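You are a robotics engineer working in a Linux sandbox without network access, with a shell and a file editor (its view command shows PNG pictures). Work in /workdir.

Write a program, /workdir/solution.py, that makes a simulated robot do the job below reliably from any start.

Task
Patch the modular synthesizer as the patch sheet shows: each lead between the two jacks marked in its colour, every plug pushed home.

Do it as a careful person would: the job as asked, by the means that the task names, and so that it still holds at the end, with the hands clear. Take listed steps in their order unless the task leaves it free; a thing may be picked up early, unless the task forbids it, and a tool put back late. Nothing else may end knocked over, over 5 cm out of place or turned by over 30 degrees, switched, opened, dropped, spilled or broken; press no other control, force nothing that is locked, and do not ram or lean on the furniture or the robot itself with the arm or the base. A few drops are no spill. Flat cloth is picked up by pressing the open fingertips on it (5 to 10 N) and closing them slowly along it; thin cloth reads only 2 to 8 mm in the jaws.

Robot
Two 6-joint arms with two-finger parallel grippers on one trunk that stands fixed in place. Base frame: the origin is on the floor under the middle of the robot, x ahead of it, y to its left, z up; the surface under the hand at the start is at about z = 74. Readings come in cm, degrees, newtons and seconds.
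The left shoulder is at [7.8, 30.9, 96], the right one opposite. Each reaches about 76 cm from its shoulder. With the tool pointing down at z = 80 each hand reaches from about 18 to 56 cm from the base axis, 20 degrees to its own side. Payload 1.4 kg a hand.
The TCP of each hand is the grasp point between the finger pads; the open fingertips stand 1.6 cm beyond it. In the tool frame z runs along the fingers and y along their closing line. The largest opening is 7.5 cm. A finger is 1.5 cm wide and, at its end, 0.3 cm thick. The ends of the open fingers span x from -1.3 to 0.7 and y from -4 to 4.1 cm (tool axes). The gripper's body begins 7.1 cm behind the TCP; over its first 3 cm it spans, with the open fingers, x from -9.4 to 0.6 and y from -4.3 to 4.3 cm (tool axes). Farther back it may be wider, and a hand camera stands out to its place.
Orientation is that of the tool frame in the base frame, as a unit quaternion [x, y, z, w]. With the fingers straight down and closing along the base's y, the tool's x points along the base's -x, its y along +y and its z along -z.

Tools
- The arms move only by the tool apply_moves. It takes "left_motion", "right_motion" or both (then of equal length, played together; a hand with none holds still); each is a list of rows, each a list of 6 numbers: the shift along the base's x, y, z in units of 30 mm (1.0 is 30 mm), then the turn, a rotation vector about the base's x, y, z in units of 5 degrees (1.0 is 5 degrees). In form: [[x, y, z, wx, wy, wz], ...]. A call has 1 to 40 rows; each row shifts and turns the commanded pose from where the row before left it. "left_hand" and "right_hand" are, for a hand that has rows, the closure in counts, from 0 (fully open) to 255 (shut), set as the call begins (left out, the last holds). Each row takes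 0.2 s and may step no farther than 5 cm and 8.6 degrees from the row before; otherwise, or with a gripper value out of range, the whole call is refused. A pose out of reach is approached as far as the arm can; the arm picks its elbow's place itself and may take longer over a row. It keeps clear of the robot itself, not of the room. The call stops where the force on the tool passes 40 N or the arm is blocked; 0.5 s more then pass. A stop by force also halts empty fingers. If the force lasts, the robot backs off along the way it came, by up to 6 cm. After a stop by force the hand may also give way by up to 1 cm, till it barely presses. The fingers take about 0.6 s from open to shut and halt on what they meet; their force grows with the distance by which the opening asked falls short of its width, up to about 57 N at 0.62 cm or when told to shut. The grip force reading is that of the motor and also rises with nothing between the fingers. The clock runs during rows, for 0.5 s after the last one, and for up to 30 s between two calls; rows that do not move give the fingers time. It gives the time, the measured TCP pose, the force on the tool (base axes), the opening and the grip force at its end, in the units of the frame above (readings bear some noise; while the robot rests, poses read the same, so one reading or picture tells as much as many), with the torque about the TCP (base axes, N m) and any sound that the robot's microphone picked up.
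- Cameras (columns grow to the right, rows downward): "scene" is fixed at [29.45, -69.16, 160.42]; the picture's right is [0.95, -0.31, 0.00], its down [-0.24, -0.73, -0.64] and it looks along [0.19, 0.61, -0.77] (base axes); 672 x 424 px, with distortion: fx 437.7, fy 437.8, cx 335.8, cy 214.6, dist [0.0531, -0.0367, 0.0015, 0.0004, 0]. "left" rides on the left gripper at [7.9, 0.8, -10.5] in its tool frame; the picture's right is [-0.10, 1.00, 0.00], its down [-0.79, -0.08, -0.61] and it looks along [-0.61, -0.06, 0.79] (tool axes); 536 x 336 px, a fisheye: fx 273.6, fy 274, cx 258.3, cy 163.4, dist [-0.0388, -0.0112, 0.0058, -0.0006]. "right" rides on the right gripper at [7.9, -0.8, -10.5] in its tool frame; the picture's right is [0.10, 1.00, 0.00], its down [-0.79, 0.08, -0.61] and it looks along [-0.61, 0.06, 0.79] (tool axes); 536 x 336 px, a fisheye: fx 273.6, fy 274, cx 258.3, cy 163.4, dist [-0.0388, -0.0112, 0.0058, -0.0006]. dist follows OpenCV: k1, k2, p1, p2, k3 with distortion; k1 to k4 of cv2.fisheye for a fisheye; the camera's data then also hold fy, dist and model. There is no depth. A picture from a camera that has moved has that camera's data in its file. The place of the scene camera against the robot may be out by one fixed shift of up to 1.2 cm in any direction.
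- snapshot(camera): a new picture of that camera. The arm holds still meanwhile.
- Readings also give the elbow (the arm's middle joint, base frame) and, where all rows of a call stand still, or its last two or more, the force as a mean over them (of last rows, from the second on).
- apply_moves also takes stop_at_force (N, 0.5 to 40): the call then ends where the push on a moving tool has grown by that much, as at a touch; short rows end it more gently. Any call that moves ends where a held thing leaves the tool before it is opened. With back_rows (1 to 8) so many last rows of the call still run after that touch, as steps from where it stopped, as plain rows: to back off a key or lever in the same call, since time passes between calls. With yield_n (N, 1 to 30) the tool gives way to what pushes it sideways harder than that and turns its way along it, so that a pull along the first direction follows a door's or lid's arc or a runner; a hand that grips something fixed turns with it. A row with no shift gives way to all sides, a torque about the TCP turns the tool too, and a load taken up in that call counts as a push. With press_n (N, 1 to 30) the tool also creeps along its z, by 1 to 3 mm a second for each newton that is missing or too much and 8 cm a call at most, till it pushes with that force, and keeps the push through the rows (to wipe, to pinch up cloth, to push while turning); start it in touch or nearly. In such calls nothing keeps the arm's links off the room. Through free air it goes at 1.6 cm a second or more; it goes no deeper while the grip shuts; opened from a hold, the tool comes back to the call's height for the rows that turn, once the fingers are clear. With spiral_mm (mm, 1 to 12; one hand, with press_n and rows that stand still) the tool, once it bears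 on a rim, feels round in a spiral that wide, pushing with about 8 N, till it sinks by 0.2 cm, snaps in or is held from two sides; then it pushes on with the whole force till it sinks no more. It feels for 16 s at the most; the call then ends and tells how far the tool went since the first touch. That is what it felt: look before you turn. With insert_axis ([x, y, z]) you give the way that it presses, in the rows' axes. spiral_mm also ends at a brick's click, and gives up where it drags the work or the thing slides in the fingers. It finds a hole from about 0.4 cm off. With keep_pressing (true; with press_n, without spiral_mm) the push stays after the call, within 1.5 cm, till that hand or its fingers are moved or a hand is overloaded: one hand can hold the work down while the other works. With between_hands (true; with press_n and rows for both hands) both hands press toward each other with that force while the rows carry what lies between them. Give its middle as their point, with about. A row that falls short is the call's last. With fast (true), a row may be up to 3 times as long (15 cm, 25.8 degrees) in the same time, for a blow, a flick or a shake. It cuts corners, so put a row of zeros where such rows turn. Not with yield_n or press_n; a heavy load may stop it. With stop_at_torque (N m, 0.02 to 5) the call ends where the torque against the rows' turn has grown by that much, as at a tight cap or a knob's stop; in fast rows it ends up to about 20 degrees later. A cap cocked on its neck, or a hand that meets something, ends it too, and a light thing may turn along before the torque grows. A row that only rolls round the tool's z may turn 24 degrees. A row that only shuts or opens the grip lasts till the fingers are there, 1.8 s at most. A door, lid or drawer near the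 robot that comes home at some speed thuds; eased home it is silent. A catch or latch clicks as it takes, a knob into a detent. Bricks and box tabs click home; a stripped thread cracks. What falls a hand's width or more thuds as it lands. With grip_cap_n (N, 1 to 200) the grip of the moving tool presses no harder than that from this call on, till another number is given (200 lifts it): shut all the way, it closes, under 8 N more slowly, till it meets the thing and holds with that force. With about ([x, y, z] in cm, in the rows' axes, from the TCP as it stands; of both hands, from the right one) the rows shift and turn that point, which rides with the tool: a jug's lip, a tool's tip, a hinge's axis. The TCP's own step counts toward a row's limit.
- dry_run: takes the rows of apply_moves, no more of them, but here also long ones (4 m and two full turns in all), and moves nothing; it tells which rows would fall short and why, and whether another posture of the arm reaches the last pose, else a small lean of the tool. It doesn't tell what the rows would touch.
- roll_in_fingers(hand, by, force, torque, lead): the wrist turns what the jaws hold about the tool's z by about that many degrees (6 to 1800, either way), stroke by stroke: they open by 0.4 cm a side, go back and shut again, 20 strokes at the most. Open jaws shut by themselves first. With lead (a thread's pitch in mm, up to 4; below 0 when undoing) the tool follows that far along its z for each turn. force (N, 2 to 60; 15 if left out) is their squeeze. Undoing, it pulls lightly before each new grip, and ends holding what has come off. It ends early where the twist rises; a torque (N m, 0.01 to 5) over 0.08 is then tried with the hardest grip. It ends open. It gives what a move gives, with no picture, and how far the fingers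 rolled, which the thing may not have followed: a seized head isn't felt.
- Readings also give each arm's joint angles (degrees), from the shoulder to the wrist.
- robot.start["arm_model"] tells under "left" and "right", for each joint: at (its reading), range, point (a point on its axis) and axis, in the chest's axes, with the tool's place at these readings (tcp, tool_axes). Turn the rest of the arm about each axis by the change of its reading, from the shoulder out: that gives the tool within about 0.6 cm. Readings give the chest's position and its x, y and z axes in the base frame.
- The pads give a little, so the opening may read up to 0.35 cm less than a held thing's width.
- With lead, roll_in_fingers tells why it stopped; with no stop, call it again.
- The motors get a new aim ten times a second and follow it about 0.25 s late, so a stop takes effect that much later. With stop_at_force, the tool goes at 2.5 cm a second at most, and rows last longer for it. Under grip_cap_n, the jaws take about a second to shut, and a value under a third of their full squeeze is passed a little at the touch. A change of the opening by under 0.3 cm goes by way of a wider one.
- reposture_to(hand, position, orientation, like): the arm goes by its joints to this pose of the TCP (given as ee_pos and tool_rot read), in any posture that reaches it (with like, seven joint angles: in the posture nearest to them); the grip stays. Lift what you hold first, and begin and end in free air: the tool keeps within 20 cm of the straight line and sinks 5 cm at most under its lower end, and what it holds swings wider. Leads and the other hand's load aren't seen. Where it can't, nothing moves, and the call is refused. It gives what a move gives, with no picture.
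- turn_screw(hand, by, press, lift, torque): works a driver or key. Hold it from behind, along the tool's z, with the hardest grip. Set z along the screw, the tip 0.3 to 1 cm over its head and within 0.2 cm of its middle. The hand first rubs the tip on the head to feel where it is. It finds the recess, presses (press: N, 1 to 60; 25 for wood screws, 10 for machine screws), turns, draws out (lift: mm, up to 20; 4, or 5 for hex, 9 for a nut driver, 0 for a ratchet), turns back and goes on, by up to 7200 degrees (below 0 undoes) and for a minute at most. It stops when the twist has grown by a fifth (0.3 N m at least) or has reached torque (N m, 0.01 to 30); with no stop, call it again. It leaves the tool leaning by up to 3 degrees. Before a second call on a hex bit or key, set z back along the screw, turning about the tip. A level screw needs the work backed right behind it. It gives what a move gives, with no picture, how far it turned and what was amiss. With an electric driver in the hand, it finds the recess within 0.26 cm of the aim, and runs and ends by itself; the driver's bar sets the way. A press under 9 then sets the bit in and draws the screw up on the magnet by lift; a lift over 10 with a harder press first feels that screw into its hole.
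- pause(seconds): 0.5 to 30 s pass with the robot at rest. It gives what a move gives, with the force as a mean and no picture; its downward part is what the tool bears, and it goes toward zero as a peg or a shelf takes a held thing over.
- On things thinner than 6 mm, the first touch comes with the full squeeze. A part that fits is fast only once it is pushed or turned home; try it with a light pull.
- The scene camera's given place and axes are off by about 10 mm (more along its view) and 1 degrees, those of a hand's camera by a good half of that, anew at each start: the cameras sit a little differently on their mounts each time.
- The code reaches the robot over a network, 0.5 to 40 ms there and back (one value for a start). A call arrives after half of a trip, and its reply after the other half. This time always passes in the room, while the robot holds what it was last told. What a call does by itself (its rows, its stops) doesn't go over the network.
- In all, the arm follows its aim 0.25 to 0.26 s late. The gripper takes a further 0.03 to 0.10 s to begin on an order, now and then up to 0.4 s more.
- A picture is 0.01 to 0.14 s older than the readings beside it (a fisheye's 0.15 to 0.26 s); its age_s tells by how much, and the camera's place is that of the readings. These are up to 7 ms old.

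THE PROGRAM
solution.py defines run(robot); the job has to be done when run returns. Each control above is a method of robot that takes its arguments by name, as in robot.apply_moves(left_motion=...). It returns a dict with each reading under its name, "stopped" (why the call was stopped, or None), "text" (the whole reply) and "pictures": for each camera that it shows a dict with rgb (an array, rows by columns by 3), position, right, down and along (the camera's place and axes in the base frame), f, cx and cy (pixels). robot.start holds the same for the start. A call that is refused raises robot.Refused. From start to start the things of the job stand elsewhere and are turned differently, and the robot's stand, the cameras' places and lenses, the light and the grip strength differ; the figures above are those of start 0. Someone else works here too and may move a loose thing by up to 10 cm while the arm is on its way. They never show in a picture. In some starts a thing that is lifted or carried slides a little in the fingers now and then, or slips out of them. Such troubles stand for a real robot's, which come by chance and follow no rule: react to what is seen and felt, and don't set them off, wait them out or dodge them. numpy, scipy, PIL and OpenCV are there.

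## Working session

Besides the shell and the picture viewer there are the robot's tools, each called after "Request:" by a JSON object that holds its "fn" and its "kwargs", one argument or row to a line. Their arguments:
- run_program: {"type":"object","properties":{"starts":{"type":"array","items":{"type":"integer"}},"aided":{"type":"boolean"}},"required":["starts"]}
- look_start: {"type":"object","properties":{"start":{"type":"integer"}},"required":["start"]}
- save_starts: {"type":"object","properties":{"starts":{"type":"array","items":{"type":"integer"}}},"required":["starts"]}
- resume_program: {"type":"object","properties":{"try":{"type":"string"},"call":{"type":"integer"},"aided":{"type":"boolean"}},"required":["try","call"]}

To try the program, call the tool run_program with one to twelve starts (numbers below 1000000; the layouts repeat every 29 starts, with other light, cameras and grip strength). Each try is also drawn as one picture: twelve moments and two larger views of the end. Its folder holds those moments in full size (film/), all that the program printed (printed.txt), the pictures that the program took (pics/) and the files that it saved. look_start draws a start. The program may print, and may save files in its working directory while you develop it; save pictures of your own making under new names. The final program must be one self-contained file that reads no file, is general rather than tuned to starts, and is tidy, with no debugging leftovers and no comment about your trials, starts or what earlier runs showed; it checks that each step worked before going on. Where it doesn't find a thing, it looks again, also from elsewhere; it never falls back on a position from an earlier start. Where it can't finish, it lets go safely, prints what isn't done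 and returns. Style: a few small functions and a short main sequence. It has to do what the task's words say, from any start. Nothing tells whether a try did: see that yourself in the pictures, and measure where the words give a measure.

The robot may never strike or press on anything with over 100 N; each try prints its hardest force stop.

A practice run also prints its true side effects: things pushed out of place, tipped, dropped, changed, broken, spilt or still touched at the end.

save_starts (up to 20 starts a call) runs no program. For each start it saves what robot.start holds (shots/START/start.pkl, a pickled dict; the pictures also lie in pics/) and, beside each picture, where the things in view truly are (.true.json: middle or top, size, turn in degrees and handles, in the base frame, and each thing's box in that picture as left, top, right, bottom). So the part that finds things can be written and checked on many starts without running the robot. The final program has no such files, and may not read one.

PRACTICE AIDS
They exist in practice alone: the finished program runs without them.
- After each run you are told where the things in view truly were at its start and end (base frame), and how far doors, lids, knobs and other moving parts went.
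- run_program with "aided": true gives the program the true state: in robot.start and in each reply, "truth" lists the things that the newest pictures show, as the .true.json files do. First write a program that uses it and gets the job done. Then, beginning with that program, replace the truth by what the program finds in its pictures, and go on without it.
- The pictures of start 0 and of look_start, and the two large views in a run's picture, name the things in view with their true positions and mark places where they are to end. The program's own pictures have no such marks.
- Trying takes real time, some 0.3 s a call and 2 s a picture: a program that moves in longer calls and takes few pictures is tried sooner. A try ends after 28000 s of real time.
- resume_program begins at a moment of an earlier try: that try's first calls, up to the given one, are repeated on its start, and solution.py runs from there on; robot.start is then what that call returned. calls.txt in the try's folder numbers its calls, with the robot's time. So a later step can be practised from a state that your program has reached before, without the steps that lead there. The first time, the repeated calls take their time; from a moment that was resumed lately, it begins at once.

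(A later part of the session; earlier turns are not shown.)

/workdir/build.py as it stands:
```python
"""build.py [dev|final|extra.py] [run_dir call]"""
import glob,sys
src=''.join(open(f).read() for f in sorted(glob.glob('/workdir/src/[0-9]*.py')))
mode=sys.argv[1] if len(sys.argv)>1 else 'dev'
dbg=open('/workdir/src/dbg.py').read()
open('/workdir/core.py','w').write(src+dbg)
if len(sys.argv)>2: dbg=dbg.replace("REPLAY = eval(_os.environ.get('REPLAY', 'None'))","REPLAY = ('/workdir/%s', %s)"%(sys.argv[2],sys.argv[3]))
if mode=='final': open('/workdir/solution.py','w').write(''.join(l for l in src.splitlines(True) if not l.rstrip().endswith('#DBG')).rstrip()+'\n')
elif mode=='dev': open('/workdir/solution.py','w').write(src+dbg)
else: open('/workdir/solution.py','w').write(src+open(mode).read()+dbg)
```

```bash
cd /workdir && cat src/5_bench.py src/6_fetch.py
```

```text
# ---------------------------------------------------------------- the bench

def hand_points(opening):
    """Points on the hull of the hand and its camera (tool axes)."""
    corners = [(0.7, 1.6), (-0.4, 1.6), (-1.8, 0), (-4, -2.2), (-6, -3.7), (-9.4, -4.5), (-9.4, -18), (0.7, -18), (0.7, -7), (0.7, 1.6)]
    x, z = np.vstack([np.linspace(start, end, 8) for start, end in zip(corners, corners[1:])]).T
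    y = np.where(z < -4.4, 4.3, opening / 2 + np.interp(z, [-4, -2, 0, 1.6], [1.97, 1.1, 0.52, 0.3]))
    camera = list(product((7, 10), (-2.5, 2.5), (-13, -10)))
    return np.vstack([np.c_[x, side * y, z] for side in (-1, -0.5, 0, 0.5, 1)] + [camera])


class Bench:
    """The two arms and the synthesizer between them. Only one arm is over the table's middle at a time."""

    def __init__(self, robot):
        self.left, self.right = self.arms = Arm(robot, "left"), Arm(robot, "right")
        self.busy, self.panel, self.level = self.right, None, None
        self.places, self.tried, self.plugged, self.home = {}, [], {}, []

    def park(self, arm):
        arm.move(tool_at((25, 52 * arm.outward, 100), 5, 25 * arm.outward), pace=4.5)

    def take(self, arm):
        if arm is not self.busy:
            self.park(self.busy)
        self.busy = arm
        return arm

    def set_panel(self, seen, tcp):
        """Fix where the panel stands, from how it looks from a hand whose place is read better than its tilt."""
        level = seen @ inv(board_at((0, 0, 0), PANEL_SLOPE, 0))
        turned = turn(0, 0, heading(level[:, 0]))
        x, y, _ = tcp - apply(turned @ inv(level), tcp)
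        self.level = shift(x, y, 0) @ turned
        self.panel = self.level @ board_at((0, 0, PANEL_HEIGHT), PANEL_SLOPE, 0)
        dbg("panel", self.panel[:3, 3], heading(self.level[:, 0]), panel=self.panel)  #DBG

    def locate(self, arm, view, search):
        """Correct an arm and its view by the panel, if that is seen. The view's panel is where it then seems to be."""
        count, seen, doubt = (0, None, None) if self.panel is None else PANEL.fit(view, self.panel, 3 if search else 1.5)
        if search and count < 18:
            count, seen, doubt = PANEL.search(view)
        dbg("  marks", count)  #DBG
        view.panel = self.panel
        if count < (18 if search else 10):
            return False
        if self.panel is None:
            self.set_panel(seen, arm.pose[:3, 3])
        hand = inv(seen) @ arm.pose
        _, slope = linearise(lambda change: difference(inv(nudge(change)) @ hand, hand), np.zeros(6))
        if not arm.correct(self.panel @ hand, slope @ doubt @ slope.T):
            if not search or count < 22:
                return False
            self.set_panel(seen, arm.pose[:3, 3])
        view.pose, view.panel = arm.pose @ arm.mount, arm.pose @ inv(hand)
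        return True

    def look(self, arm, search=False):
        view = View(arm.snapshot(), arm.pose @ arm.mount)
        view.located = self.locate(arm, view, search)
        return view

    def look_at(self, ahead, aside):
        """Look down at a place on the table, given from the middle of the panel's lower row, with a hand that can."""
        for pitch, arm in product((10, 15, 20, 25, 30), (self.busy, *self.arms)):
            pose = tool_at(apply(self.level, (ahead - 23 * np.tan(np.radians(pitch + 18)), aside, 99)), pitch)
            if arm.reaches(pose):
                self.take(arm).move(pose, opening=7.5)
                return self.look(arm, search=True)
        return None

    def clearance(self, tool, opening, plugs=True):
        """How far the hand is from the robot's own base plate, the case, its knobs and (if asked) the plugs in its panel."""
        points = apply(tool, hand_points(opening))
        (x, y, z), ahead = apply(inv(self.panel), points).T, apply(inv(self.level), points)[:, 0]
        boxes = [(points[:, 0] - PLATE_EDGE - 0.5, points[:, 2] - PLATE_TOP - 1),
                 (np.abs(x) - CASE_HALF_WIDTH, z - 0.3, -3 - ahead, ahead - 18),
                 (np.abs(x) - 16, z - 1.6, -z, np.abs(y - 11.9) - 1.3),
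                 (np.abs(x) - 17, z - 5, -z, np.abs(y - 2.3) - 3.3)]
        return min(np.max(box, axis=0).min() for box in boxes[:3 + plugs])

    def aside(self, pose):
        """How far to the left of the panel's middle something is."""
        return apply(inv(self.level), pose[:3, 3])[1]


def survey(bench, arm):
    """Find the camera's true place on a hand, and the panel from there."""
    middle = 12 if bench.panel is None else bench.panel[1, 3]
    for x, aside, pitch in ((28, 0, 10), (22, 14, 5), (33, 4, 15), (20, 6, 5), (30, 26, 10), (26, 36, 10)):
        y = arm.outward * (max(arm.outward * middle, -2) + aside)
        bench.take(arm).move(tool_at((x, y, 99), pitch), opening=7.5)
        arm.pictures.append(arm.snapshot())
        mount = fit_mount(arm.pictures, arm.mount)
        if mount is not None:
            arm.mount = mount
            if bench.locate(arm, View(arm.pictures[-1], arm.pose @ mount), search=True):
                return
    raise Trouble(f"the {arm.side} hand does not find the panel")


def read_patch(bench):
    """Read the sheet that stands behind the synthesizer."""
    arm = bench.take(bench.left)
    for ahead, aside, pitch in ((7, 3, 48), (5, 10, 52), (10, 14, 55), (8, -6, 55), (3, 20, 42), (12, 6, 42)):
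        pose = tool_at(apply(bench.level, (ahead, aside, 107)), pitch)
        if arm.reaches(pose):
            arm.move(pose)
            patch = read_sheet(View(arm.snapshot(), arm.pose @ arm.mount))
            if patch:
                return patch
    raise Trouble("the patch sheet cannot be read")


def find_leads(bench):
    """Note where the plugs of each colour lie on the mats beside the synthesizer."""
    views = [bench.look_at(9, 32 * side) for side in (-1, 1)]
    for view in views: dbg("lookout", "all", bench.busy.side, 0, v=view)  #DBG
    for colour in HUES:
        spots = [spot for view in views if view for spot in spot_plugs(view, colour, bench.panel) if spot[0] > SURE]
        if spots:
            bench.places[colour] = pair_of(bench, spots)
    dbg("places", {colour: [apply(inv(bench.level), plug[:3, 3])[:2].round().tolist() for plug in plugs] for colour, plugs in bench.places.items()})  #DBG


def pair_of(bench, spots):
    """The best of some spotted plugs, with any beside it. The inner one comes first."""
    _, best = max(spots, key=lambda spot: spot[0])
    return sorted((plug for _, plug in spots if distance(plug, best) < 6), key=lambda plug: abs(bench.aside(plug)))


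# ---------------------------------------------------------------- fetching a plug

def grasp_pose(pitch):
    """The tool on a lying plug, with the fingertips just on the ground beside it."""
    reach = 1.6 * np.cos(np.radians(pitch)) + 0.7 * np.sin(np.radians(abs(pitch)))
    return tool_at(((34 - pitch) / 40, 0, reach - RADIUS - 0.1), pitch)


PICK_PITCH, WIDE, LOOSE, CAGE = 48, 3.2, 2.4, 1.8
CARRY_GRASP, PUSH_GRASP = shift(0.95, 0, 0.2) @ grasp_pose(PICK_PITCH), shift(0.9, 0, 0.1) @ grasp_pose(66)
ROLLS = sorted(range(-20, 21, 5), key=abs)


def approach(pitch, roll, yaw=0, along=0):
    """The poses by which the hand comes down on a lying plug (plug axes): two to look from, and two to land by."""
    about = shift(along + 1.25, 0, 0) @ turn(roll, 0, 0) @ turn(0, 0, yaw) @ shift(-1, 0, 0)
    grasp = shift(0, 0, abs(roll) / 60) @ grasp_pose(pitch)
    looks = tool_at((-pitch / 8, 0, 10), 0.63 * pitch), tool_at((-pitch / 24, 0, 5.5), 0.83 * pitch)
    return [about @ pose for pose in (*looks, shift(0, 0, 1.8) @ grasp, grasp)]


def socket(panel, jack, roll):
    """The frame at the mouth of a jack, its x pointing in."""
    return panel @ shift(*JACKS[jack]) @ turn(0, 0, 90) @ turn(0, 90, 0) @ turn(roll, 0, 0)


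def seated(mouth, depth, lean=0):
    """The pose of a plug whose tip is so deep in a jack."""
    return mouth @ shift(depth, 0, 0) @ turn(0, -lean, 0) @ shift(-TIP, 0, 0)


def find_plug(bench, colour):
    """Look for a loose plug of a colour, first where its lead lay. Gives the view and the plug's pose."""
    places, found = bench.places.get(colour, []), []
    side = np.sign(bench.aside(places[0])) if places else 1
    for ahead, aside in ((9, 32), (0, 24), (-6, 0), (8, 46), (-10, 20), (0, -26), (12, -36)):
        view = bench.look_at(ahead, aside * side)
        spots = [(score, plug) for score, plug in (spot_plugs(view, colour, bench.panel) if view else [])
                 if score > LIKELY and sum(distance(plug, place) < 2.5 for place in bench.tried) < 3]
        dbg("lookout", colour, bench.busy.side, len(spots), v=view)  #DBG
        if any(score > SURE for score, _ in spots):
            found = [(1, view, pair_of(bench, [spot for spot in spots if spot[0] > SURE])[0])]
            break
        found += [(score, view, plug) for score, plug in spots]
    if not found:
        raise Lost(f"no loose {colour} plug is to be seen")
    _, view, plug = max(found, key=lambda spot: spot[0])
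    bench.tried.append(plug)
    return view, plug


def can_pick(bench, arm, plug, poses, opening, margin):
    return all(bench.clearance(plug @ pose, opening) > margin for pose in poses) and arm.reaches(plug @ poses[-1], plug @ poses[0])


def roll_at(bench, arm, jack):
    """The roll about a jack's axis with which an arm can put a plug in, leaning it a little; None if there is none."""
    for roll, lean in sorted(product(range(0, -61 * arm.outward, -5 * arm.outward), (-2, 1, 4)), key=lambda pair: abs(pair[0]) + 5 * pair[1]):
        mouth = socket(bench.panel, jack, roll)
        if arm.reaches(*(seated(mouth, depth, lean) @ CARRY_GRASP for depth in (-1, 1)), seated(mouth, HOME) @ PUSH_GRASP):
            return roll
    return None


def plan(bench, plug, routes, margin=0.3):
    """The route (arm, jack, roll) that suits a plug as it lies, and the roll to pick it up with; or None."""
    picks = {arm: next((roll for roll in ROLLS if can_pick(bench, arm, plug, approach(PICK_PITCH, roll), WIDE, margin)), None)
             for arm in {arm for arm, _, _ in routes}}
    options = [(abs(roll) + 2 * abs(picks[arm]) + 8 * distance(plug, socket(bench.panel, jack, 0)) + 4 * (arm is not bench.busy),
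                (arm, jack, roll), picks[arm]) for arm, jack, roll in routes if picks[arm] is not None]
    dbg("plan", apply(inv(bench.level), plug[:3, 3]), heading(plug[:, 0]), [(round(cost), arm.side, int(jack), roll, pick) for cost, (arm, jack, roll), pick in options])  #DBG
    return min(options, key=lambda option: option[0])[1:] if options else None


def pick(bench, arm, colour, plug, poses, opening):
    """Come down on a plug by sight and grasp it."""
    arm.move(shift(0, 0, 9) @ plug @ poses[0], plug @ poses[0], opening=opening)
    doubt = spread(0.3, 1, 0.4, 0.5, 3, 8)
    for reach, onward, touch in ((2, poses[1:2], None), (1, poses[2:], 0.5)):
        view = bench.look(arm)
        share, plug, doubt = fit_plug(view, colour, [plug], doubt + spread(0.1, 0.1, 0.1, 0.3, 0.5, 0.5), reach)
        dbg("plug", share, plug[:3, 3], difference(plug, lying(plug))[3:], heading(plug[:, 0]), v=view, plug=plug, tool=arm.pose, colour=colour)  #DBG
        if share < 0.55:
            raise Trouble(f"the {colour} plug is not where it was")
        arm.move(*(lying(plug) @ pose for pose in onward), pace=2, touch=touch)
    grasp_plug(arm, colour, lying(plug) @ poses[-1])


def grasp_plug(arm, colour, tool):
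    """Narrow the fingers about a plug, settle them on the ground, and shut them."""
    arm.move(shift(0, 0, -0.3) @ tool, opening=CAGE, touch=0.5)
    arm.picked_at = arm.pose
    arm.grip(0)
    if not arm.holds_plug(by_barrel=False):
        raise Trouble(f"the fingers missed the {colour} plug")


def lay_down(arm, tool):
    """Carry the held plug to a pose of the tool on the ground, and let it go between the fingers."""
    lifted = at_height(arm.pose, max(arm.pose[2, 3], tool[2, 3] + min(2 + distance(tool, arm.pose) / 2, 20)))
    arm.move(*straight(arm.pose, lifted, 3), at_height(tool, lifted[2, 3]), shift(0, 0, 1.5) @ tool, tool, pace=2, touch=0.5)
    arm.grip(CAGE)


def free_spots(bench, view, colour, plug):
    """Places on a plug's mat to lay it, best first: near, clear of other leads, new, and little turned, since its lead is stiff."""
    others = np.max([view.tint(other) for other in HUES if other != colour], axis=0)
    footprint = np.mgrid[-6:7:0.5, -2.5:2.6:0.5, :1].reshape(3, -1).T
    side, skew = bench.aside(bench.places.get(colour, [plug])[0]), heading((inv(bench.level) @ plug)[:, 0])
    places = [place for places in bench.places.values() for place in places if bench.aside(place) * side > 0]
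    spots = [shift(*place[:3, 3]) @ frame(bench.level[:3, :3]) @ shift(-back, 0, 0) @ turn(0, 0, share * skew)
             for place, back, share in product(places, (1, 4, 8, 11), (1, 0.5, 0))]
    return sorted(spots, key=lambda spot: distance(spot, plug) + abs(difference(spot, plug)[5]) / 6
                  + 200 * sample(others, view.project(apply(spot, footprint))).mean()
                  + 6 * sum(distance(spot, place) < 4 for place in bench.tried[:-1]))


def awkward_grasp(bench, plug, spot, arms):
    """The plainest way to take a plug from above and lay it on a spot: arm, approach, and the turn that it is laid with."""
    for margin, along, arm, yaw, roll, pitch in product((0.3, -0.2), (0, 1, 1.9, 4), arms, (0, 180), (0, 10, -10, 20, -20, 30, -30), (20, 0, -15)):
        poses = approach(pitch, roll, yaw, along)
        if can_pick(bench, arm, plug, poses, LOOSE, margin):
            for twist in (0, 35, -35, 70, -70):
                if can_pick(bench, arm, spot @ turn(0, 0, twist), poses[-1:], LOOSE, 0.3):
                    dbg("relay", arm.side, "margin", margin, "along", along, "yaw", yaw, "roll", roll, "pitch", pitch, "twist", twist, spot[:3, 3], heading(spot[:, 0]))  #DBG
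                    return arm, poses, twist
    raise Trouble("no hand gets at a plug")


def lay_better(bench, view, colour, plug, routes):
    """Move an awkward plug to where it can be fetched. Gives its route if it is then in the hand.

    Its lead would pull it back, so the fingers stay about it while they turn to their new grasp.
    """
    goals = ((spot, plan(bench, spot, routes, margin=1.5)) for spot in free_spots(bench, view, colour, plug))
    spot, (route, pick_roll) = next((goal for goal in goals if goal[1]), (None, (None, None)))
    if spot is None:
        raise Trouble(f"there is no place to fetch the {colour} plug from")
    arm, poses, twist = awkward_grasp(bench, plug, spot, sorted(bench.arms, key=lambda arm: arm is not route[0]))
    pick(bench, bench.take(arm), colour, plug, poses, LOOSE)
    laid, by_barrel = spot @ turn(0, 0, twist) @ poses[-1], arm.holds_plug()
    lay_down(arm, laid)
    view = bench.look(arm)
    guesses = [spot @ turn(0, 0, skew) for skew in sorted(range(-32, 33, 8), key=abs)]
    share, plug, _ = fit_plug(view, colour, guesses, spread(1, 0.5, 0.1, 0.5, 1, 20), 1.5, arm)
    tool = spot @ shift(*apply(inv(spot) @ plug, (0.7, 0, 0))[:2] - (0.7, 0), 0) @ approach(PICK_PITCH, pick_roll)[-1]
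    dbg("laid", share, difference(plug, spot), v=view, tool=arm.pose, plug=plug, colour=colour, width=arm.width)  #DBG
    if share < 0.6 or not by_barrel or arm is not route[0] or abs(difference(tool, laid)[5]) > 30:
        back_off(arm)
        return None
    arm.move(*straight(laid, tool, 4), pace=1, touch=1)
    grasp_plug(arm, colour, tool)
    return route


def fetch(bench, colour, routes):
    """Get a plug into a hand that can put it in a jack. Gives its route, or None if it has only been moved."""
    view, plug = find_plug(bench, colour)
    choice = plan(bench, plug, routes)
    if choice is None:
        return lay_better(bench, view, colour, plug, routes)
    route, pick_roll = choice
    pick(bench, bench.take(route[0]), colour, plug, approach(PICK_PITCH, pick_roll), WIDE)
    return route


def back_off(arm):
    """Draw a hand back into free air, and steady its aim there."""
    away = shift(-3.4, 0, 4.9) @ arm.pose
    arm.move(away, at_height(away, max(away[2, 3], 95)), pace=2, touch=2.5)
    arm.renew_aim()
```

```bash
cd /workdir && cat src/7_job.py src/dbg.py
```

```text
# ---------------------------------------------------------------- plugging in

def fit_held(view, colour, arm):
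    """The share of the held plug's outline that fits, and its pose. It is seen almost end-on, so a tilt must show plainly."""
    guesses = [arm.pose @ inv(CARRY_GRASP) @ shift(-along, 0, 0) for along in (0, -0.7, 0.7, -1.4, 1.4)]
    tilted = [guess @ turn(0, tilt, 0) for guess in guesses for tilt in sorted(range(-16, 17, 4), key=abs)]
    plain, free = (fit_plug(view, colour, poses, spread(1, 0.08, 0.3, 0.5, play, 1), 0.6, arm)[:2] for poses, play in ((guesses, 0.7), (tilted, 8)))
    return free if free[0] > plain[0] + 0.15 else plain


def watch_plug(bench, arm, colour, jack, roll, held=None):
    """See how the plug sits in the hand and where the jack's mouth is. What is hidden is taken to be as it last was."""
    if not arm.holds_plug():
        raise Trouble(f"the {colour} plug has slipped out")
    view = bench.look(arm)
    share, plug = fit_held(view, colour, arm)
    grasp = inv(plug) @ arm.pose  #DBG
    dbg("held", share, view.located, arm.width, grasp[:3, 3], np.degrees(np.arcsin(grasp[0, [2, 1]])), "tip", apply(inv(socket(view.panel, jack, roll)) @ plug, (TIP, 0, 0)), v=view, tool=arm.pose, plug=plug, colour=colour, width=arm.width)  #DBG
    if held is None and (share < 0.3 or not view.located):
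        raise Trouble(f"the {colour} plug and its jack are not in sight")
    return inv(arm.pose) @ plug if held is None or share > 0.6 else held, socket(view.panel, jack, roll)


def tip_in(mouth, arm, held):
    """How deep the held plug's tip is in a jack, and how far off its axis."""
    depth, *off = apply(inv(mouth) @ arm.pose @ held, (TIP, 0, 0))
    return depth, norm(off)


def feel_for_hole(arm, mouth, held):
    """Lean the tip lightly on the jack's rim and stir it, ever harder, until it sinks."""
    goal = arm.solve(shift(*apply(mouth, (0.8, 0, 0)) - apply(arm.pose @ held, (TIP, 0, 0))) @ arm.pose)
    for force in np.arange(2, 5.6, 0.5):
        stir = [mouth[:3, :3] @ (4, force * np.cos(angle), force * np.sin(angle)) for angle in np.arange(8) * np.pi / 4]
        arm.aim_at(*(goal + arm.bias + arm.spring(goal, mouth[:3, 3], push) for push in stir), pace=4)
        dbg("stir", force, apply(inv(mouth) @ arm.pose @ held, (TIP, 0, 0)))  #DBG
        if tip_in(mouth, arm, held)[0] > 0.75:
            return


def poise(bench, arm, mouth, held, depth):
    """The tool that holds a plug so far from its jack, leaning it no more than the knobs and the arm's reach demand."""
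    for lean in range(0, 15, 2):
        tool, deeper = (seated(mouth, depth + further, lean) @ inv(held) for further in (0, 2.4))
        if bench.clearance(deeper, LOOSE, False) > 0.6 and arm.reaches(tool, deeper, margin=3):
            dbg("try" if depth > -2 else "poise", lean)  #DBG
            return tool
    raise Trouble("the hand cannot bring a plug to its jack")


def carry(bench, arm, jack, roll):
    """Lift the held plug straight off the ground, and take it in front of the knobs to its jack, so low as to drag its lead little."""
    if not arm.holds_plug():
        raise Trouble("a plug sits badly in the hand")
    tool = poise(bench, arm, socket(bench.panel, jack, roll), inv(CARRY_GRASP), -5)
    lifted, height = shift(0, 0, 6) @ arm.pose, 98 if JACKS[jack, 1] else 92.5
    back = np.clip(apply(inv(bench.level), lifted[:3, 3])[0] - 1, 0, 12)
    start, end = shift(-back, 0, 0) @ at_height(lifted, height - 2) @ turn(0, 10, 0), shift(-2, 0, 0) @ at_height(tool, height)
    arm.move(*straight(arm.pose, lifted, 3), start, *straight(start, end, 3), tool, pace=2.5)


def insert(bench, colour, arm, jack, roll):
    """Carry the plug over and guide its tip into the jack as far as it goes lightly. Gives the jack's mouth and the depth."""
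    carry(bench, arm, jack, roll)
    held, mouth = watch_plug(bench, arm, colour, jack, roll)
    for _ in range(3):
        arm.move(poise(bench, arm, mouth, held, -1), pace=1.5)
        held, mouth = watch_plug(bench, arm, colour, jack, roll, held)
        arm.trim(apply(held, (TIP, 0, 0)), mouth)
        for aim in (1.8, 2.5):
            arm.move(shift(*(aim - tip_in(mouth, arm, held)[0]) * mouth[:3, 0]) @ arm.pose, touch=0.8)
            held, mouth = watch_plug(bench, arm, colour, jack, roll, held)
            if tip_in(mouth, arm, held)[0] < aim - 0.35:
                break
        if tip_in(mouth, arm, held)[0] < 0.7:
            feel_for_hole(arm, mouth, held)
            held, mouth = watch_plug(bench, arm, colour, jack, roll, held)
        depth, off = tip_in(mouth, arm, held)
        if depth > 0.55 and off < 0.35 or depth > 0.75 and off < 0.8:
            return mouth, np.clip(depth, 1.1, 2)
        arm.move(shift(*(-3.5 - depth) * mouth[:3, 0]) @ arm.pose, touch=1.5)
        held, mouth = watch_plug(bench, arm, colour, jack, roll, held)
    raise Trouble(f"the {colour} plug does not find its jack")


def push(arm, colour, mouth, depth):
    """Take a plug that stands in its jack more from behind, so that the hand clears the knobs, and push it."""
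    arm.move(seated(mouth, depth) @ PUSH_GRASP, pace=1.5)
    dbg("regrip", difference(arm.pose @ inv(PUSH_GRASP), seated(mouth, depth)))  #DBG
    arm.grip(0)
    if not arm.holds_plug():
        raise Trouble(f"the {colour} plug did not stay in its jack")
    start, inward = arm.pose, mouth[:3, 0]
    for force in (12, 16, 20, 24, 27):
        gone, home = (arm.pose - start)[:3, 3] @ inward, arm.snapped
        arm.press(shift(*(gone + 0.6) * inward) @ start, mouth[:3, 3], force * inward)
        dbg("push", force, arm.snapped, difference(arm.pose @ inv(PUSH_GRASP), seated(mouth, depth)), arm.force, arm.width)  #DBG
        if home or arm.snapped and force >= 20:
            return


def release(arm):
    arm.aim_at(arm.joints, pace=3)
    arm.grip(LOOSE)


def reach_for(bench, arm, jack, roll):
    """Bring the open fingers just in front of a plug that stands in a jack. Gives the jack's mouth as seen from there."""
    plug = seated(socket(bench.panel, jack, roll), 2)
    bench.take(arm).move(plug @ shift(-12, 0, 4) @ PUSH_GRASP, plug @ shift(-2, 0, 2.5) @ PUSH_GRASP, pace=2.5, opening=LOOSE)
    view = bench.look(arm)
    dbg("reach_for", view.located, v=view)  #DBG
    return socket(view.panel, jack, roll)


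def withdraw(arm):
    """Draw the open fingers off a plug in the panel, and upward off its lead."""
    plug = arm.pose @ inv(PUSH_GRASP)
    arm.move(plug @ shift(-2, 0, 2) @ PUSH_GRASP, plug @ shift(-13, 0, 4) @ PUSH_GRASP, pace=2.5)


def push_home(arm, colour, mouth, depth):
    """Push a plug, with a fresh grip each time, until it is heard to snap in."""
    for _ in range(4):
        if not arm.snapped:
            push(arm, colour, mouth, depth)
            release(arm)
        depth = 1.9
    if not arm.snapped:
        raise Trouble(f"the {colour} plug does not snap home")


def raise_loop(bench, first, last):
    """If a lead's loop would hang onto the robot's plate, twist its last plug in the jack so that the loop stands up."""
    span = JACKS[first] - JACKS[last]
    overhang = PLATE_EDGE + LOOP - norm(span) ** 2 / 80 - apply(bench.panel, JACKS[last] + span / 2)[0]
    if overhang < 0:
        return
    crowded = any(norm(JACKS[jack] - JACKS[last] - 2.9 * np.sign(span)) < 1 for jack in bench.plugged)
    rolls = np.sign(span[0]) * (np.arange(-20, 21, 10) if crowded else np.arange(-10, 51, 10))
    options = [(arm, [roll for roll in rolls if arm.reaches(seated(socket(bench.panel, last, roll), HOME) @ PUSH_GRASP)])
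               for arm in (bench.busy, *bench.arms)]
    arm, rolls = max(options, key=lambda option: len(option[1]))
    if len(rolls) < 3:
        raise Trouble("a loop cannot be raised off the robot's plate")
    twist = (55 if JACKS[last, 1] else 95) + 10 * overhang
    mouth = reach_for(bench, arm, last, rolls[0])
    stroke = [seated(mouth, HOME) @ turn(roll - rolls[0], 0, 0) @ PUSH_GRASP for roll in rolls]
    dbg("twist", arm.side, rolls, twist)  #DBG
    way_back = stroke[:1]
    while twist > 15:
        poses = stroke[:round(twist / 10) + 1]
        arm.move(*way_back, pace=1.5)
        arm.grip(0)
        arm.move(*poses[1:], touch=1.5)
        dbg("  twisted", arm.width, difference(arm.pose, poses[-1]), arm.force)  #DBG
        arm.press(poses[-1], mouth[:3, 3], 16 * mouth[:3, 0])
        release(arm)
        twist, way_back = twist - 10 * (len(poses) - 1), poses[::-1]
    withdraw(arm)


# ---------------------------------------------------------------- the job

def recover(bench):
    """After a step has failed, lay back any plug that is in the hand, and draw the hand away."""
    arm = bench.busy
    if arm.holds_plug(by_barrel=False) and arm.picked_at is not None:
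        with suppress(Trouble, arm.robot.Refused):
            back_off(arm)
            lay_down(arm, shift(0, 0, 0.3) @ arm.picked_at)
    arm.picked_at = None
    for _ in range(3):
        with suppress(Trouble, arm.robot.Refused):
            arm.grip(LOOSE)
            back_off(arm)
            return


def plug_in(bench, colour, routes):
    """Get one end of a lead home: a loose plug while a jack is free, else one that stands in its jack."""
    free = [route for route in routes if route[1] not in bench.plugged]
    route = fetch(bench, colour, free) if free else min(routes, key=lambda route: abs(route[2]))
    if route is None:
        return
    arm, jack, _ = route
    arm.snapped = False
    mouth, depth = insert(bench, colour, *route) if free else (reach_for(bench, *route), 1.9)
    bench.plugged[jack], bench.tried, arm.picked_at = colour, [], None
    try:
        release(arm)
        push_home(arm, colour, mouth, depth)
    finally:
        if arm.snapped:
            bench.home.append(jack)
            dbg("HOME", colour, jack)  #DBG
    withdraw(arm)


def patch_lead(bench, colour, jacks):
    """Plug in both ends of a lead. Whenever a step fails, begin again from what is seen."""
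    routes = [(arm, jack, roll_at(bench, arm, jack)) for arm in bench.arms for jack in jacks]
    bench.tried = []
    for _ in range(9):
        try:
            if any(bench.plugged.get(jack) and jack not in bench.home for jack in jacks):
                check_plugs(bench)
            routes = [(arm, jack, roll) for arm, jack, roll in routes if roll is not None and jack not in bench.home]
            if routes:
                plug_in(bench, colour, routes)
                continue
            if all(jack in bench.home for jack in jacks):
                raise_loop(bench, *sorted(jacks, key=bench.home.index))
            return
        except (Trouble, bench.busy.robot.Refused) as trouble:
            print(trouble)
            dbg("TROUBLE", trouble)  #DBG
            if isinstance(trouble, Lost):
                return
            recover(bench)


def check_plugs(bench):
    """Look over the panel, and forget any plug that is no longer in its jack."""
    views = [view for view in (bench.look_at(7, aside) for aside in (7, -7)) if view]
    for view in views: dbg("final", v=view)  #DBG
    for jack, colour in list(bench.plugged.items()):
        scores = [centre_plug(view, view.tint(colour, slack=4), seated(socket(view.panel, jack, 0), HOME), 0.3)[1] for view in views]
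        dbg("  seen", colour, jack, np.array(scores))  #DBG
        if max(scores, default=1) < 0.2:
            dbg("CHECK", colour, jack, "gone")  #DBG
            del bench.plugged[jack]
            bench.home = [other for other in bench.home if other != jack]


def unfinished(bench, patch):
    """The leads that are not home at both ends. Those for the lower row come first, and then those that lie nearest."""
    inner = {colour: abs(bench.aside(places[0])) for colour, places in bench.places.items()}
    return sorted((colour for colour, jacks in patch.items() if set(jacks) - set(bench.home)),
                  key=lambda colour: (JACKS[patch[colour], 1].min(), inner.get(colour, 99)))


def run(robot):
    bench, patch = Bench(robot), {}
    try:
        survey(bench, bench.left)
        patch = read_patch(bench)
        survey(bench, bench.right)
        find_leads(bench)
        for _ in range(3):
            for colour in unfinished(bench, patch):
                patch_lead(bench, colour, patch[colour])
            check_plugs(bench)
            if not unfinished(bench, patch):
                break
    except (Trouble, robot.Refused) as trouble:
        print(trouble)
        recover(bench)
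    with suppress(Trouble, robot.Refused):
        bench.park(bench.busy)
    left_over = unfinished(bench, patch) if patch else ["all"]
    print(f"Not patched: {', '.join(left_over)}" if left_over else "Every lead is patched and home.")


# ---- development logging and replay
import pickle as _pk, time as _tm, glob as _gl, os as _os, traceback as _tb
_LOG = []; _OUT = [None]; _N = [0]; _REC = []
REPLAY = eval(_os.environ.get('REPLAY', 'None'))
def dbg(*a, **keep):
    f = lambda x: np.array2string(np.asarray(x), precision=2, suppress_small=True, max_line_width=200) if isinstance(x, np.ndarray) else ('%.2f' % x if isinstance(x, (float, np.floating)) else str(x))
    print('[%d]' % _N[0], *map(f, a), file=_OUT[0], flush=True)
    if keep:
        _LOG.append((a[0], _N[0], {k: (dict(pose=v.pose, call=v.pic.get('call', 0), cam=v.pic.get('cam')) if isinstance(v, View) else v) for k, v in keep.items()}))
_vi = View.__init__
def _vinit(self, picture, *a, **k):
    _vi(self, picture, *a, **k); self.pic = picture
View.__init__ = _vinit
def _slim(r):
    return {**r, 'pictures': {c: {**p, 'rgb': cv2.imencode('.png', np.asarray(p['rgb'], np.uint8))[1]} for c, p in r['pictures'].items()}}
def _full(r):
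    return {**r, 'pictures': {c: {**p, 'rgb': cv2.imdecode(p['rgb'], 1)} for c, p in r['pictures'].items()}}
def load_run(d):
    return _pk.load(open(d + '/log.pkl', 'rb')), _pk.load(open(d + '/rec.pkl', 'rb'))
def view_of(rec, v):
    return View(_full(rec[v['call']][2])['pictures'][v['cam']], v['pose'])
class EndOfReplay(BaseException): pass
class _Rec:
    def __init__(s, r):
        s._r = r; s._old = _pk.load(open(REPLAY[0] + '/rec.pkl', 'rb'))[:REPLAY[1] + 1] if REPLAY else []
        s.start = _full(s._old[0][2]) if REPLAY else r.start; s.Refused = r.Refused if r else ValueError
        for c, p in s.start['pictures'].items(): p.update(call=0, cam=c)
        _REC.append(('start', {}, _slim(s.start))); s._warned = False
    def __getattr__(s, k):
        def call(**kw):
            _N[0] += 1
            if _N[0] < len(s._old):
                ok, okw, r = s._old[_N[0]]; r = _full(r)
                same = ok == k and okw.keys() == kw.keys() and all(np.shape(okw[x]) == np.shape(kw[x]) and (okw[x] == kw[x] or np.allclose(okw[x], kw[x], atol=.02)) for x in kw)
                if not same and not s._warned: dbg('  !! REPLAY DIVERGES', k, ok); s._warned = True
                if ok != k: raise EndOfReplay()
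            elif s._r is None: raise EndOfReplay()
            else: r = getattr(s._r, k)(**kw)
            for c, p in r['pictures'].items(): p.update(call=_N[0], cam=c)
            _REC.append((k, kw, _slim(r)))
            extra = [l for l in r['text'].split('\n') if not l.startswith(('left_', 'right_', 'clock', 'chest', 'left joints', 'right joints', 'taken', 'stops so far'))]
            if extra or r.get('stopped'): dbg('  !!', k, r.get('stopped'), extra)
            if r.get('truth'): _LOG.append(('truth', _N[0], r['truth']))
            return r
        return call
if 'run' in globals():
    _run = run
    def run(robot):
        _OUT[0] = open('dbg.txt', 'w'); t = _tm.time()
        try: _run(_Rec(robot))
        finally:
            print('real time %.0f s, cpu %.0f s' % (_tm.time() - t, _tm.process_time())); _pk.dump(_LOG, open('log.pkl', 'wb')); _pk.dump(_REC, open('rec.pkl', 'wb'))
```

```bash
cd /workdir && python3 build.py && ls runs | tail -20 && cat summ.py show.py tools.py t40.py t47.py t43.py && python3 summ.py runs/024_start65 runs/024_start46
```

```text
020_start4
020_start5
021_start29
021_start30
021_start32
021_start33
022_start32
023_start31
023_start35
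023_start36
023_start42
023_start46
023_start68
024_start31
024_start46
024_start56
024_start65
024_start71
024_start97
025_start31
"""summ.py dirs: one line per plug"""
import sys,re
for d in sys.argv[1:]:
    print(d); cur=[]
    for l in open(d+'/dbg.txt'):
        m=re.match(r'\[(\d+)\] +(\S+) ?(.*)',l)
        if not m: continue
        n,k,r=m.groups(); v=[float(x) for x in re.findall(r'-?\d+\.?\d*',r)]
        if k=='plan' and not r.rstrip().endswith('[]'):
            o=min(eval(r[r.index('[('):])); cur.append('[%s] (%.0f,%.0f,h%.0f) %s r%d p%d'%(n,v[0],v[1],v[3],o[1][0].upper(),o[3],o[4])); first=True
        elif k=='relay': cur.append('RELAY '+' '.join(r.split()[:2]))
        elif k=='plug' and v[0]<.75: cur.append('share%.2f'%v[0])
        elif k=='held':
            if first: cur.append('a%.1f z%.1f p%.0f'%(v[2],v[4],v[5])); first=False
            if v[0]<.62: cur.append('s%.1f'%v[0])
            if 'False' in r: cur.append('NOPANEL')
            if v[-3]>-.4: cur.append('d%.1f'%v[-3])
        elif k=='try': cur.append('T'+r.strip())
        elif k=='stir': cur.append('~')
        elif k=='regrip': cur.append('|')
        elif k=='push' and 'True' in r: cur.append('%dN'%v[0])
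        elif k=='!!' and 'heard: snap' not in r: cur.append('!!'+r[:110])
        elif k=='twist': cur.append('twist')
        elif k in('HOME','TROUBLE','CHECK'): print('  ',k if k!='HOME' else '',r.strip(),' '.join(cur).replace('~ ','~')); cur=[]
"""show.py dir from to [colour] [exclude regex]"""
import pickle,sys,re
d=sys.argv[1]; a,b=int(sys.argv[2]),int(sys.argv[3]); name=sys.argv[4] if len(sys.argv)>4 else None; ex=sys.argv[5] if len(sys.argv)>5 else 'XXX'
T={}
try:
    for l in pickle.load(open(d+'/log.pkl','rb')):
        if l[0]=='truth' and name: T[l[1]]=[(*t['centre'],round(t['yaw']+90),t['tilt']) for t in l[2] if t['name']==name+' plug']
except Exception as e: print(e)
last=None
for line in open(d+'/dbg.txt'):
    n=int(line[1:line.index(']')]) if line[0]=='[' else -1
    if not a<=n<=b or "None ['stops so far" in line: continue
    if ' dq ' in line: line=line[:line.index(' dq ')]+line[line.index(' F '):]
    if not re.search(ex,line): print(re.sub(r'\s+',' ',line.rstrip()).replace('[ ','[')[:200])
    if n in T and T[n]!=last: print('    TRUE',T[n]); last=T[n]
import cv2, numpy as np, sys, glob
def mont(files, out, cols=2, scale=1.0, crop=None):
    ims=[cv2.imread(f) if isinstance(f,str) else f for f in files]
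    if crop: ims=[i[crop[1]:crop[3],crop[0]:crop[2]] for i in ims]
    ims=[cv2.resize(i,None,fx=scale,fy=scale,interpolation=cv2.INTER_CUBIC if scale>1 else cv2.INTER_AREA) if scale!=1 else i for i in ims]
    h=max(i.shape[0] for i in ims); w=max(i.shape[1] for i in ims)
    rows=-(-len(ims)//cols); M=np.zeros((rows*h,cols*w,3),np.uint8)
    for k,i in enumerate(ims):
        i=i.copy()
        if isinstance(files[k],str): cv2.putText(i,files[k].split('/')[-1][:-4],(3,14),0,0.5,(0,255,255),1)
        M[k//cols*h:k//cols*h+i.shape[0],k%cols*w:k%cols*w+i.shape[1]]=i
    cv2.imwrite(out,M)
def fitpic(view, half=40, k=5, flip=False):
    px,ed,w,mis=view.fit[:4]; c=px.mean(0).round().astype(int)
    im=np.pad(view.rgb[:,:,::-1].astype(np.uint8),((400,400),(400,400),(0,0)))[c[1]+400-half:c[1]+400+half,c[0]+400-half:c[0]+400+half]
    im=cv2.resize(im,None,fx=k,fy=k,interpolation=cv2.INTER_CUBIC)
    f=lambda p: tuple(((p-c+half+.5)*k-.5).round().astype(int).tolist())
    for p,e,ww in zip(px,ed,w):
        cv2.circle(im,f(p),1,(255,255,255),-1)
        if ww>.3: cv2.circle(im,f(e),2,(255,255,0),1)
    return im
def shots(d, calls, out='tmp/m.png', cols=3, scale=1.0, crop=None, rec=None):
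    """montage of the snapshots of a run by call number (a range takes all snapshots in it)"""
    import pickle
    rec=rec or pickle.load(open(d+'/rec.pkl','rb')); ims=[]
    for n in calls:
        if rec[n][0]!='snapshot': continue
        im=cv2.imdecode(list(rec[n][2]['pictures'].values())[0]['rgb'],1)[:,:,::-1].copy()
        if crop: im=im[crop[1]:crop[3],crop[0]:crop[2]].copy()
        im=cv2.resize(im,None,fx=scale,fy=scale,interpolation=cv2.INTER_CUBIC if scale>1 else cv2.INTER_AREA)
        cv2.putText(im,str(n),(3,14),0,0.5,(255,255,0),1); ims.append(im)
    mont(ims,out,cols)
from t31 import *
import core
core.dbg=lambda *a,**k:None
def state(d,n):
    """bench as it was at call n"""
    for m,b,a,P in paths(d):
        if m>=n-1: break
    log,rec=load_run(d); return b,log,rec
if __name__=='__main__':
  for d,n,plug in (('runs/023_start46',46,shift(43.42,35.05,74.7)@turn(0,0,40)@shift(-1.5,0,0)),('runs/023_start68',45,shift(52.4,13.75,75.6)@turn(0,0,15))):
    b,log,rec=state(d,n); print(apply(inv(b.level),plug[:3,3]))
    for yaw in (0,180):
      for pitch in (48,20,0,-15):
        print(yaw,pitch,end=': ')
        for roll in (-30,-20,-10,0,10,20,30):
            P=approach(pitch,roll,yaw); c=[b.clearance(plug@p,3.2) for p in P]
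            print('%d:%.1f/%d%s%s'%(roll,min(c),np.argmin(c),'R' if b.left.reaches(plug@P[-1]) else '-','L' if b.left.reaches(plug@P[0]) else '-'),end=' ')
        print()
"""camera place at each pick, and the loops' sideways extent then"""
from core import *
import sys,glob
for d in sorted(sum((glob.glob(p) for p in sys.argv[1:]),[])):
    log,rec=load_run(d); panel=[l[2]['panel'] for l in log if l[0]=='panel'][0]; L=inv(panel@inv(board_at((0,0,80),35,0)))
    lines=open(d+'/dbg.txt').read().split('\n'); homes=[(int(l[1:l.index(']')]),l.split()[2],int(l.split()[3])) for l in lines if '] HOME' in l]
    last={}; s=d[5:]+':'; prev=0
    for l in log:
        if l[0]=='truth':
            for t in l[2]:
                if 'lead' in t['name']: last[t['name'].split()[0]]=t
        if l[0]=='plug' and l[1]>prev+2 and l[1]<560:
            prev=l[1]; done=[c for c in HUES if sum(h[1]==c and h[0]<l[1] for h in homes)==2]
            if not done: continue
            A=np.vstack([apply(L,last[c]['corners']) for c in done])[:,1]; J=np.array([-JACKS[h[2],0] for h in homes if h[0]<l[1] and h[1] in done])
            p=L@lying(l[2]['plug']); cam=apply(p@grasp_pose(48),(8.5,0,-11.3)); look=apply(L@l[2]['tool'],(8.5,0,-11.3)); sg=np.sign(p[1,3])
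            edge=(J*sg).max(); gap=min(cam[1]*sg,look[1]*sg)-edge
            if gap<7: s+=' %s@%d(%.0f,%.0f,h%.0f) cam %.0f/%.0f bulge %.0f;'%(l[2]['colour'][0],l[1],p[0,3],p[1,3],heading(p[:,0]),cam[1]*sg-edge,look[1]*sg-edge,(A*sg).max()-edge)
    print(s)
from t8 import *
import pickle
PAN=pickle.load(open('tmp/panels.pkl','rb'))
def bench_of(i):
    yaw,x,y=PAN[i]; b=Bench.__new__(Bench); b.level=shift(x,y,0)@turn(0,0,yaw); b.panel=b.level@board_at((0,0,80),35,0)
    b.left,b.right=b.arms=arm(i,'left'),arm(i,'right'); b.busy=b.left; b.places,b.tried,b.plugged,b.home={},[],{},[]; return b
if __name__=='__main__':
  for i in range(29):
    b=bench_of(i); panel=b.panel
    if panel[0,3]<44.5: continue
    s='%2d x%.0f y%3.0f yaw%3.0f'%(i,panel[0,3],panel[1,3],PAN[i][0])
    for j in (2,4,8,9,10,11,12,13,14,15):
        s+=' |%d:'%j
        for lean in (0,5,10):
            best=None
            for a in b.arms:
                steps=((1,grasp_pose(46),lean),(-5,grasp_pose(46),lean+5),(3,PUSH_GRASP,0))
                r=next((r for r in range(0,-61*a.outward,-5*a.outward) if a.reaches(*(seated(socket(panel,j,r),d,l)@g for d,g,l in steps))),None)
                if r is not None and (best is None or abs(r)<abs(best[1])): best=(a.side[0],r)
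            s+=' %s%d'%(best[0],abs(best[1])) if best else ' --'
    print(s,flush=True)
runs/024_start65
    yellow 2 [15] (-1,23,h-1) L r0 p0 a0.7 z1.0 p49 T4 d1.0 | 24N
    yellow 4 [45] (1,27,h30) L r0 p0 a0.7 z0.9 p49 T4 d0.8 | 24N
    purple 6 [74] (1,-41,h-1) L r-10 p-10 a0.4 z1.7 p48 T2 d0.1 ~d1.0 | 20N
    purple 5 [103] (-2,-38,h-53) L r0 p0 a-0.1 z0.9 p48 T0 d1.7 d1.8 | 24N
    blue 13 [138] (0,-24,h-0) L r-25 p0 a0.6 z1.0 p49 T4 d0.1 ~~~d0.8 | | 16N 20N
   TROUBLE the left arm stopped short [182] (3,-27,h-41) L r0 p0 a0.2 z0.9 p48 T2 !!apply_moves stopped in row 7 (left hand): the force on the tool passed its limit at 40 N (the readings are fro
    blue 9 [211] (3,-27,h-54) L r0 p10 a-0.6 z1.1 p49 T2 d1.2 | 20N
   TROUBLE the left arm stopped short [239] (-1,31,h-1) L r0 p0 a0.5 z1.0 p49 T2 d1.5 !!apply_moves stopped in row 4 (left hand): the force on the tool passed its limit at 40 N (the readings are fro
   TROUBLE the red plug did not stay in its jack [263] (-1,30,h22) L r0 p0 a-0.3 z1.1 p48 T2 d1.3 |
   CHECK red 8 gone 
    red 8 [289] (1,36,h37) L r0 p0 a0.7 z1.0 p49 T2 d1.0 | 24N
   TROUBLE the red plug does not snap home [316] (-8,9,h-15) L r0 p0 a0.4 z1.0 p49 T2 d0.2 ~d1.1 | | | |
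    red 10 | | | | 12N 16N
    orange 15 [419] (1,-33,h-2) L r-30 p0 a0.9 z0.9 p49 T6 d-0.4 d0.0 ~~d0.9 | | 20N
    orange 14 [460] (2,-35,h-43) L r-30 p0 a0.6 z0.9 p48 T4 d-0.1 ~~~~~~~~d0.7 | 24N
    green 11 [499] (-1,40,h0) L r0 p0 a0.7 z0.9 p49 T2 d1.0 | 24N
    green 12 [530] (-1,30,h60) L r-25 p0 a0.5 z1.0 p48 T4 d0.8 | 20N
runs/024_start46
    yellow 2 [15] (4,24,h2) L r0 p0 a0.6 z0.9 p49 T2 d0.9 | 20N
    yellow 4 [41] (5,27,h37) L r-10 p0 a0.5 z0.9 p49 T2 d1.0 | 16N 20N
    purple 6 [68] (-6,-39,h2) R r30 p0 a0.6 z1.0 p50 T2 d1.0 | 16N 20N
    purple 5 [98] (-4,-44,h-61) R r40 p0 a0.7 z1.0 p49 T2 d0.3 ~d1.2 | 16N 20N
    blue 13 [128] (-4,-23,h4) L r-30 p0 a0.5 z1.0 p49 T2 d1.0 | 20N
    blue 9 [160] (-1,-24,h-30) L r-10 p10 a0.5 z1.1 p49 T0 d1.0 | 24N
   TROUBLE the orange plug did not stay in its jack [190] (-5,-31,h3) R r45 p0 a-0.4 z1.2 p48 s0.5 T0 s0.5 d-0.1 s0.5 d1.6 |
   CHECK orange 15 gone 
    orange 15 [218] (-3,-35,h-55) R r45 p0 a-1.4 z1.2 p48 s0.5 T0 s0.6 s0.6 d2.9 ~~~~~~~~s0.5 d3.5 | 16N 20N
   TROUBLE the orange plug does not find its jack [257] (-5,-23,h-15) L r-35 p0 RELAY right margin share0.57 share0.73 [273] (-5,-23,h-48) L r-35 p10 RELAY right margin [289] (-4,-22,h-62) L r-35 p20 a-0.1 z1.0 p55 T0 d-0.2 ~~~~~~~~d-0.2 T0 d-0.2 ~~~~~~~~d-0.2 T0 d-0.2 ~~~~~~~~d-0.2
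    orange 14 [368] (-4,-23,h-31) L r-35 p0 a-1.4 z0.9 p48 s0.5 T0 s0.5 d1.3 d-0.1 ~~d0.7 | 27N
    red 8 [407] (4,32,h2) L r-5 p0 a0.3 z0.9 p49 T0 d1.0 | 27N
    red 10 [436] (4,34,h48) L r-10 p0 a0.4 z0.9 p48 T0 d1.0 | 20N
    green 11 [463] (6,41,h3) L r-25 p0 a0.4 z1.0 p48 T2 d-0.1 ~~~d0.8 | 20N
    green 12 [496] (-1,26,h66) L r-25 p-5 a0.6 z1.0 p48 T4 d-0.1 ~~~~~~~~d0.8 | 20N
```

```bash
cd /workdir && python3 show.py runs/024_start65 186 200 blue; echo; python3 show.py runs/024_start65 244 256 red
```

```text
[186] move left 5 [48.34 -6.36 81.93] err [-0.11 -0. 0.33] [-0.22 0.04 -0.27] F [-0.8 -1.2 3.7] w 3.20
    TRUE [(51.2, 13.4, 83.4, 14, 35), (51.7, -8.5, 75.6, -41, 90)]
[187] marks 0
[187] plug 0.87 [49.63 -7.59 76.16] [-0.01 -0.53 -0. ] -41.15
[188] move left 8 [49.36 -7.64 77.26] err [-0.19 -0.11 0.31] [-0.16 0.07 0.03] F [0.6 0. 3.7] w 3.20
[189] move left 3 [49.6 -7.52 77.06] err [0.05 0.01 0.41] [-0.4 -0.12 0.12] F [-6.3 5. 3.4] w 1.80
[190] poise 2
    TRUE [(51.2, 13.4, 83.4, 14, 35), (51.8, -8.6, 75.6, -41, 90)]
[191] move left 36 [47.09 33.19 91.92] err [0.11 -0.14 -0.2 ] [0.16 -0.32 0.27] F [2.4 0.6 2.7] w 1.29
    TRUE [(51.2, 13.4, 83.4, 14, 35), (47.8, 33.7, 89.2, -39, 38)]
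[192] marks 23
[192] errors left [0.08 -0.09 0.75 0.37 -1.11 0.55 0.75 -0.1 0.35] miss [0.04 -0.03 0.02 -0.58 0.31 0.32] chi 3.67
[192] held 0.95 True 1.29 [0.19 -0.01 0.92] [48.14 0.24] tip [-4.35 -0.07 0.16]
[192] try 2
[193] move left 4 [49.18 33.19 89.19] err [0.22 -0.03 0.07] [-0. -0.76 0.27] F [-14. -0.4 -2.6] w 1.29
    TRUE [(51.2, 13.4, 83.4, 14, 35), (49.9, 33.8, 86.4, -39, 39)]
[194] marks 21
[194] errors left [-0.02 -0.06 0.74 0.31 -1.21 0.59 0.74 -0.1 0.35] miss [0.04 -0.07 -0.05 -0.34 0.15 0.28] chi 1.75
[194] held 0.94 True 1.29 [0.13 -0. 0.94] [48.33 -0.25] tip [-0.8 0.01 0.25]
[194] trim [0.01 0.25] [-0.32 0.78]
[195] trim [0.03 0.36] [0.89 0.78]
    TRUE [(51.2, 13.4, 83.4, 14, 35), (50.1, 33.8, 86.5, -40, 39)]
[196] trim [0.01 0.29] [1.3 0.78]
    TRUE [(51.2, 13.4, 83.4, 14, 35), (49.9, 33.8, 86.5, -40, 38)]
[197] trim [-0.05 -0.2 ] [0.93 0.78]
    TRUE [(51.2, 13.4, 83.4, 14, 35), (49.4, 33.8, 86.6, -40, 37)]
[198] trim [-0. -0.08] [-0.74 0.48]
    TRUE [(51.2, 13.4, 83.4, 14, 35), (49.5, 33.7, 86.6, -40, 37)]
[200] !! apply_moves stopped in row 7 (left hand): the force on the tool passed its limit at 40 N (the readings are from after the stop); the commanded pose is now the measured one ['stopped in row 7 
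    TRUE [(51.2, 13.4, 83.4, 14, 35), (50.8, 33.8, 86.2, -40, 35)]
[200] TROUBLE the left arm stopped short

[244] move left 8 [48.7 51.33 76.6 ] err [-0.03 0.07 0.06] [-0.09 -0. 0.23] F [0.8 1. 4.4] w 3.21
    TRUE [(51.1, 56.1, 75.6, 0, 90), (51.1, 51.9, 75.6, 0, 90)]
[245] move left 2 [49.05 51.24 76.61] err [0.32 -0.02 0.38] [0.42 -0.8 -0.21] F [-0.3 0.6 3.9] w 1.78
[246] poise 4
[247] move left 27 [47.18 36.07 92.03] err [0.24 -0.16 0.01] [0.18 -0.48 -0.17] F [0.8 1.2 1.7] w 1.29
    TRUE [(52.6, 57.7, 75.6, 43, 89), (47.7, 36.7, 89.9, -4, 39)]
[248] marks 21
[248] errors left [-0.11 -0.24 1.21 0.28 -1.54 0.6 0.78 -0.13 0.36] miss [0.09 -0.11 0.08 0. 0.39 -0.22] chi 2.11
[248] held 0.95 True 1.29 [0.53 0.01 0.96] [48.62 -0.22] tip [-4.8 -0.07 0.39]
[248] try 2
[249] move left 4 [49.37 36.02 88.95] err [0.07 -0.07 0.08] [-0.09 -0.24 -0.24] F [-14.1 -0.4 -2.8] w 1.29
    TRUE [(52.6, 57.7, 75.6, 41, 90), (49.8, 36.7, 86.6, -3, 38)]
[250] marks 20
[250] errors left [-0.16 -0.27 1.19 0.06 -1.52 0.56 0.79 -0.13 0.36] miss [0.18 -0.1 -0.04 0.09 0.48 -0.02] chi 3.11
[250] held 0.95 True 1.29 [0.57 0. 0.96] [48.69 0. ] tip [-0.93 0.02 0.23]
[250] trim [0.02 0.23] [0.91 0.84]
[251] trim [-0.01 -0.05] [0.31 0.74]
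    TRUE [(52.6, 57.7, 75.6, 41, 90), (49.6, 36.6, 86.7, -3, 37)]
[252] move left 5 [50.85 35.96 86.87] err [-0.03 0. 0.28] [0.25 -0.18 -0.12] F [-20.4 -0.8 -2.1] w 1.29
    TRUE [(52.6, 57.7, 75.6, 41, 90), (51.1, 36.6, 84.5, -3, 37)]
[253] marks 19
[253] errors left [-0.18 -0.23 1.18 -0.01 -1.52 0.53 0.78 -0.13 0.36] miss [0. -0.03 -0.07 0.02 0.23 -0.08] chi 0.79
[253] held 0.95 True 1.29 [0.57 -0. 0.96] [48.59 0.33] tip [1.53 0.04 0.02]
[254] !! apply_moves stopped in row 4 (left hand): the force on the tool passed its limit at 40 N (the readings are from after the stop); the commanded pose is now the measured one ['stopped in row 4 
    TRUE [(52.6, 57.7, 75.6, 41, 90), (51.6, 36.6, 84.0, -3, 36)]
[254] TROUBLE the left arm stopped short
[255] move left 9 [52.88 36.67 94.86] err [4.79 0.63 -0.14] [1.42 -11.6 -0.3 ] F [-10.5 -0.9 -4.7] w 1.26
    TRUE [(52.8, 57.6, 75.7, 58, 82), (53.3, 37.0, 92.5, -3, 44)]
```

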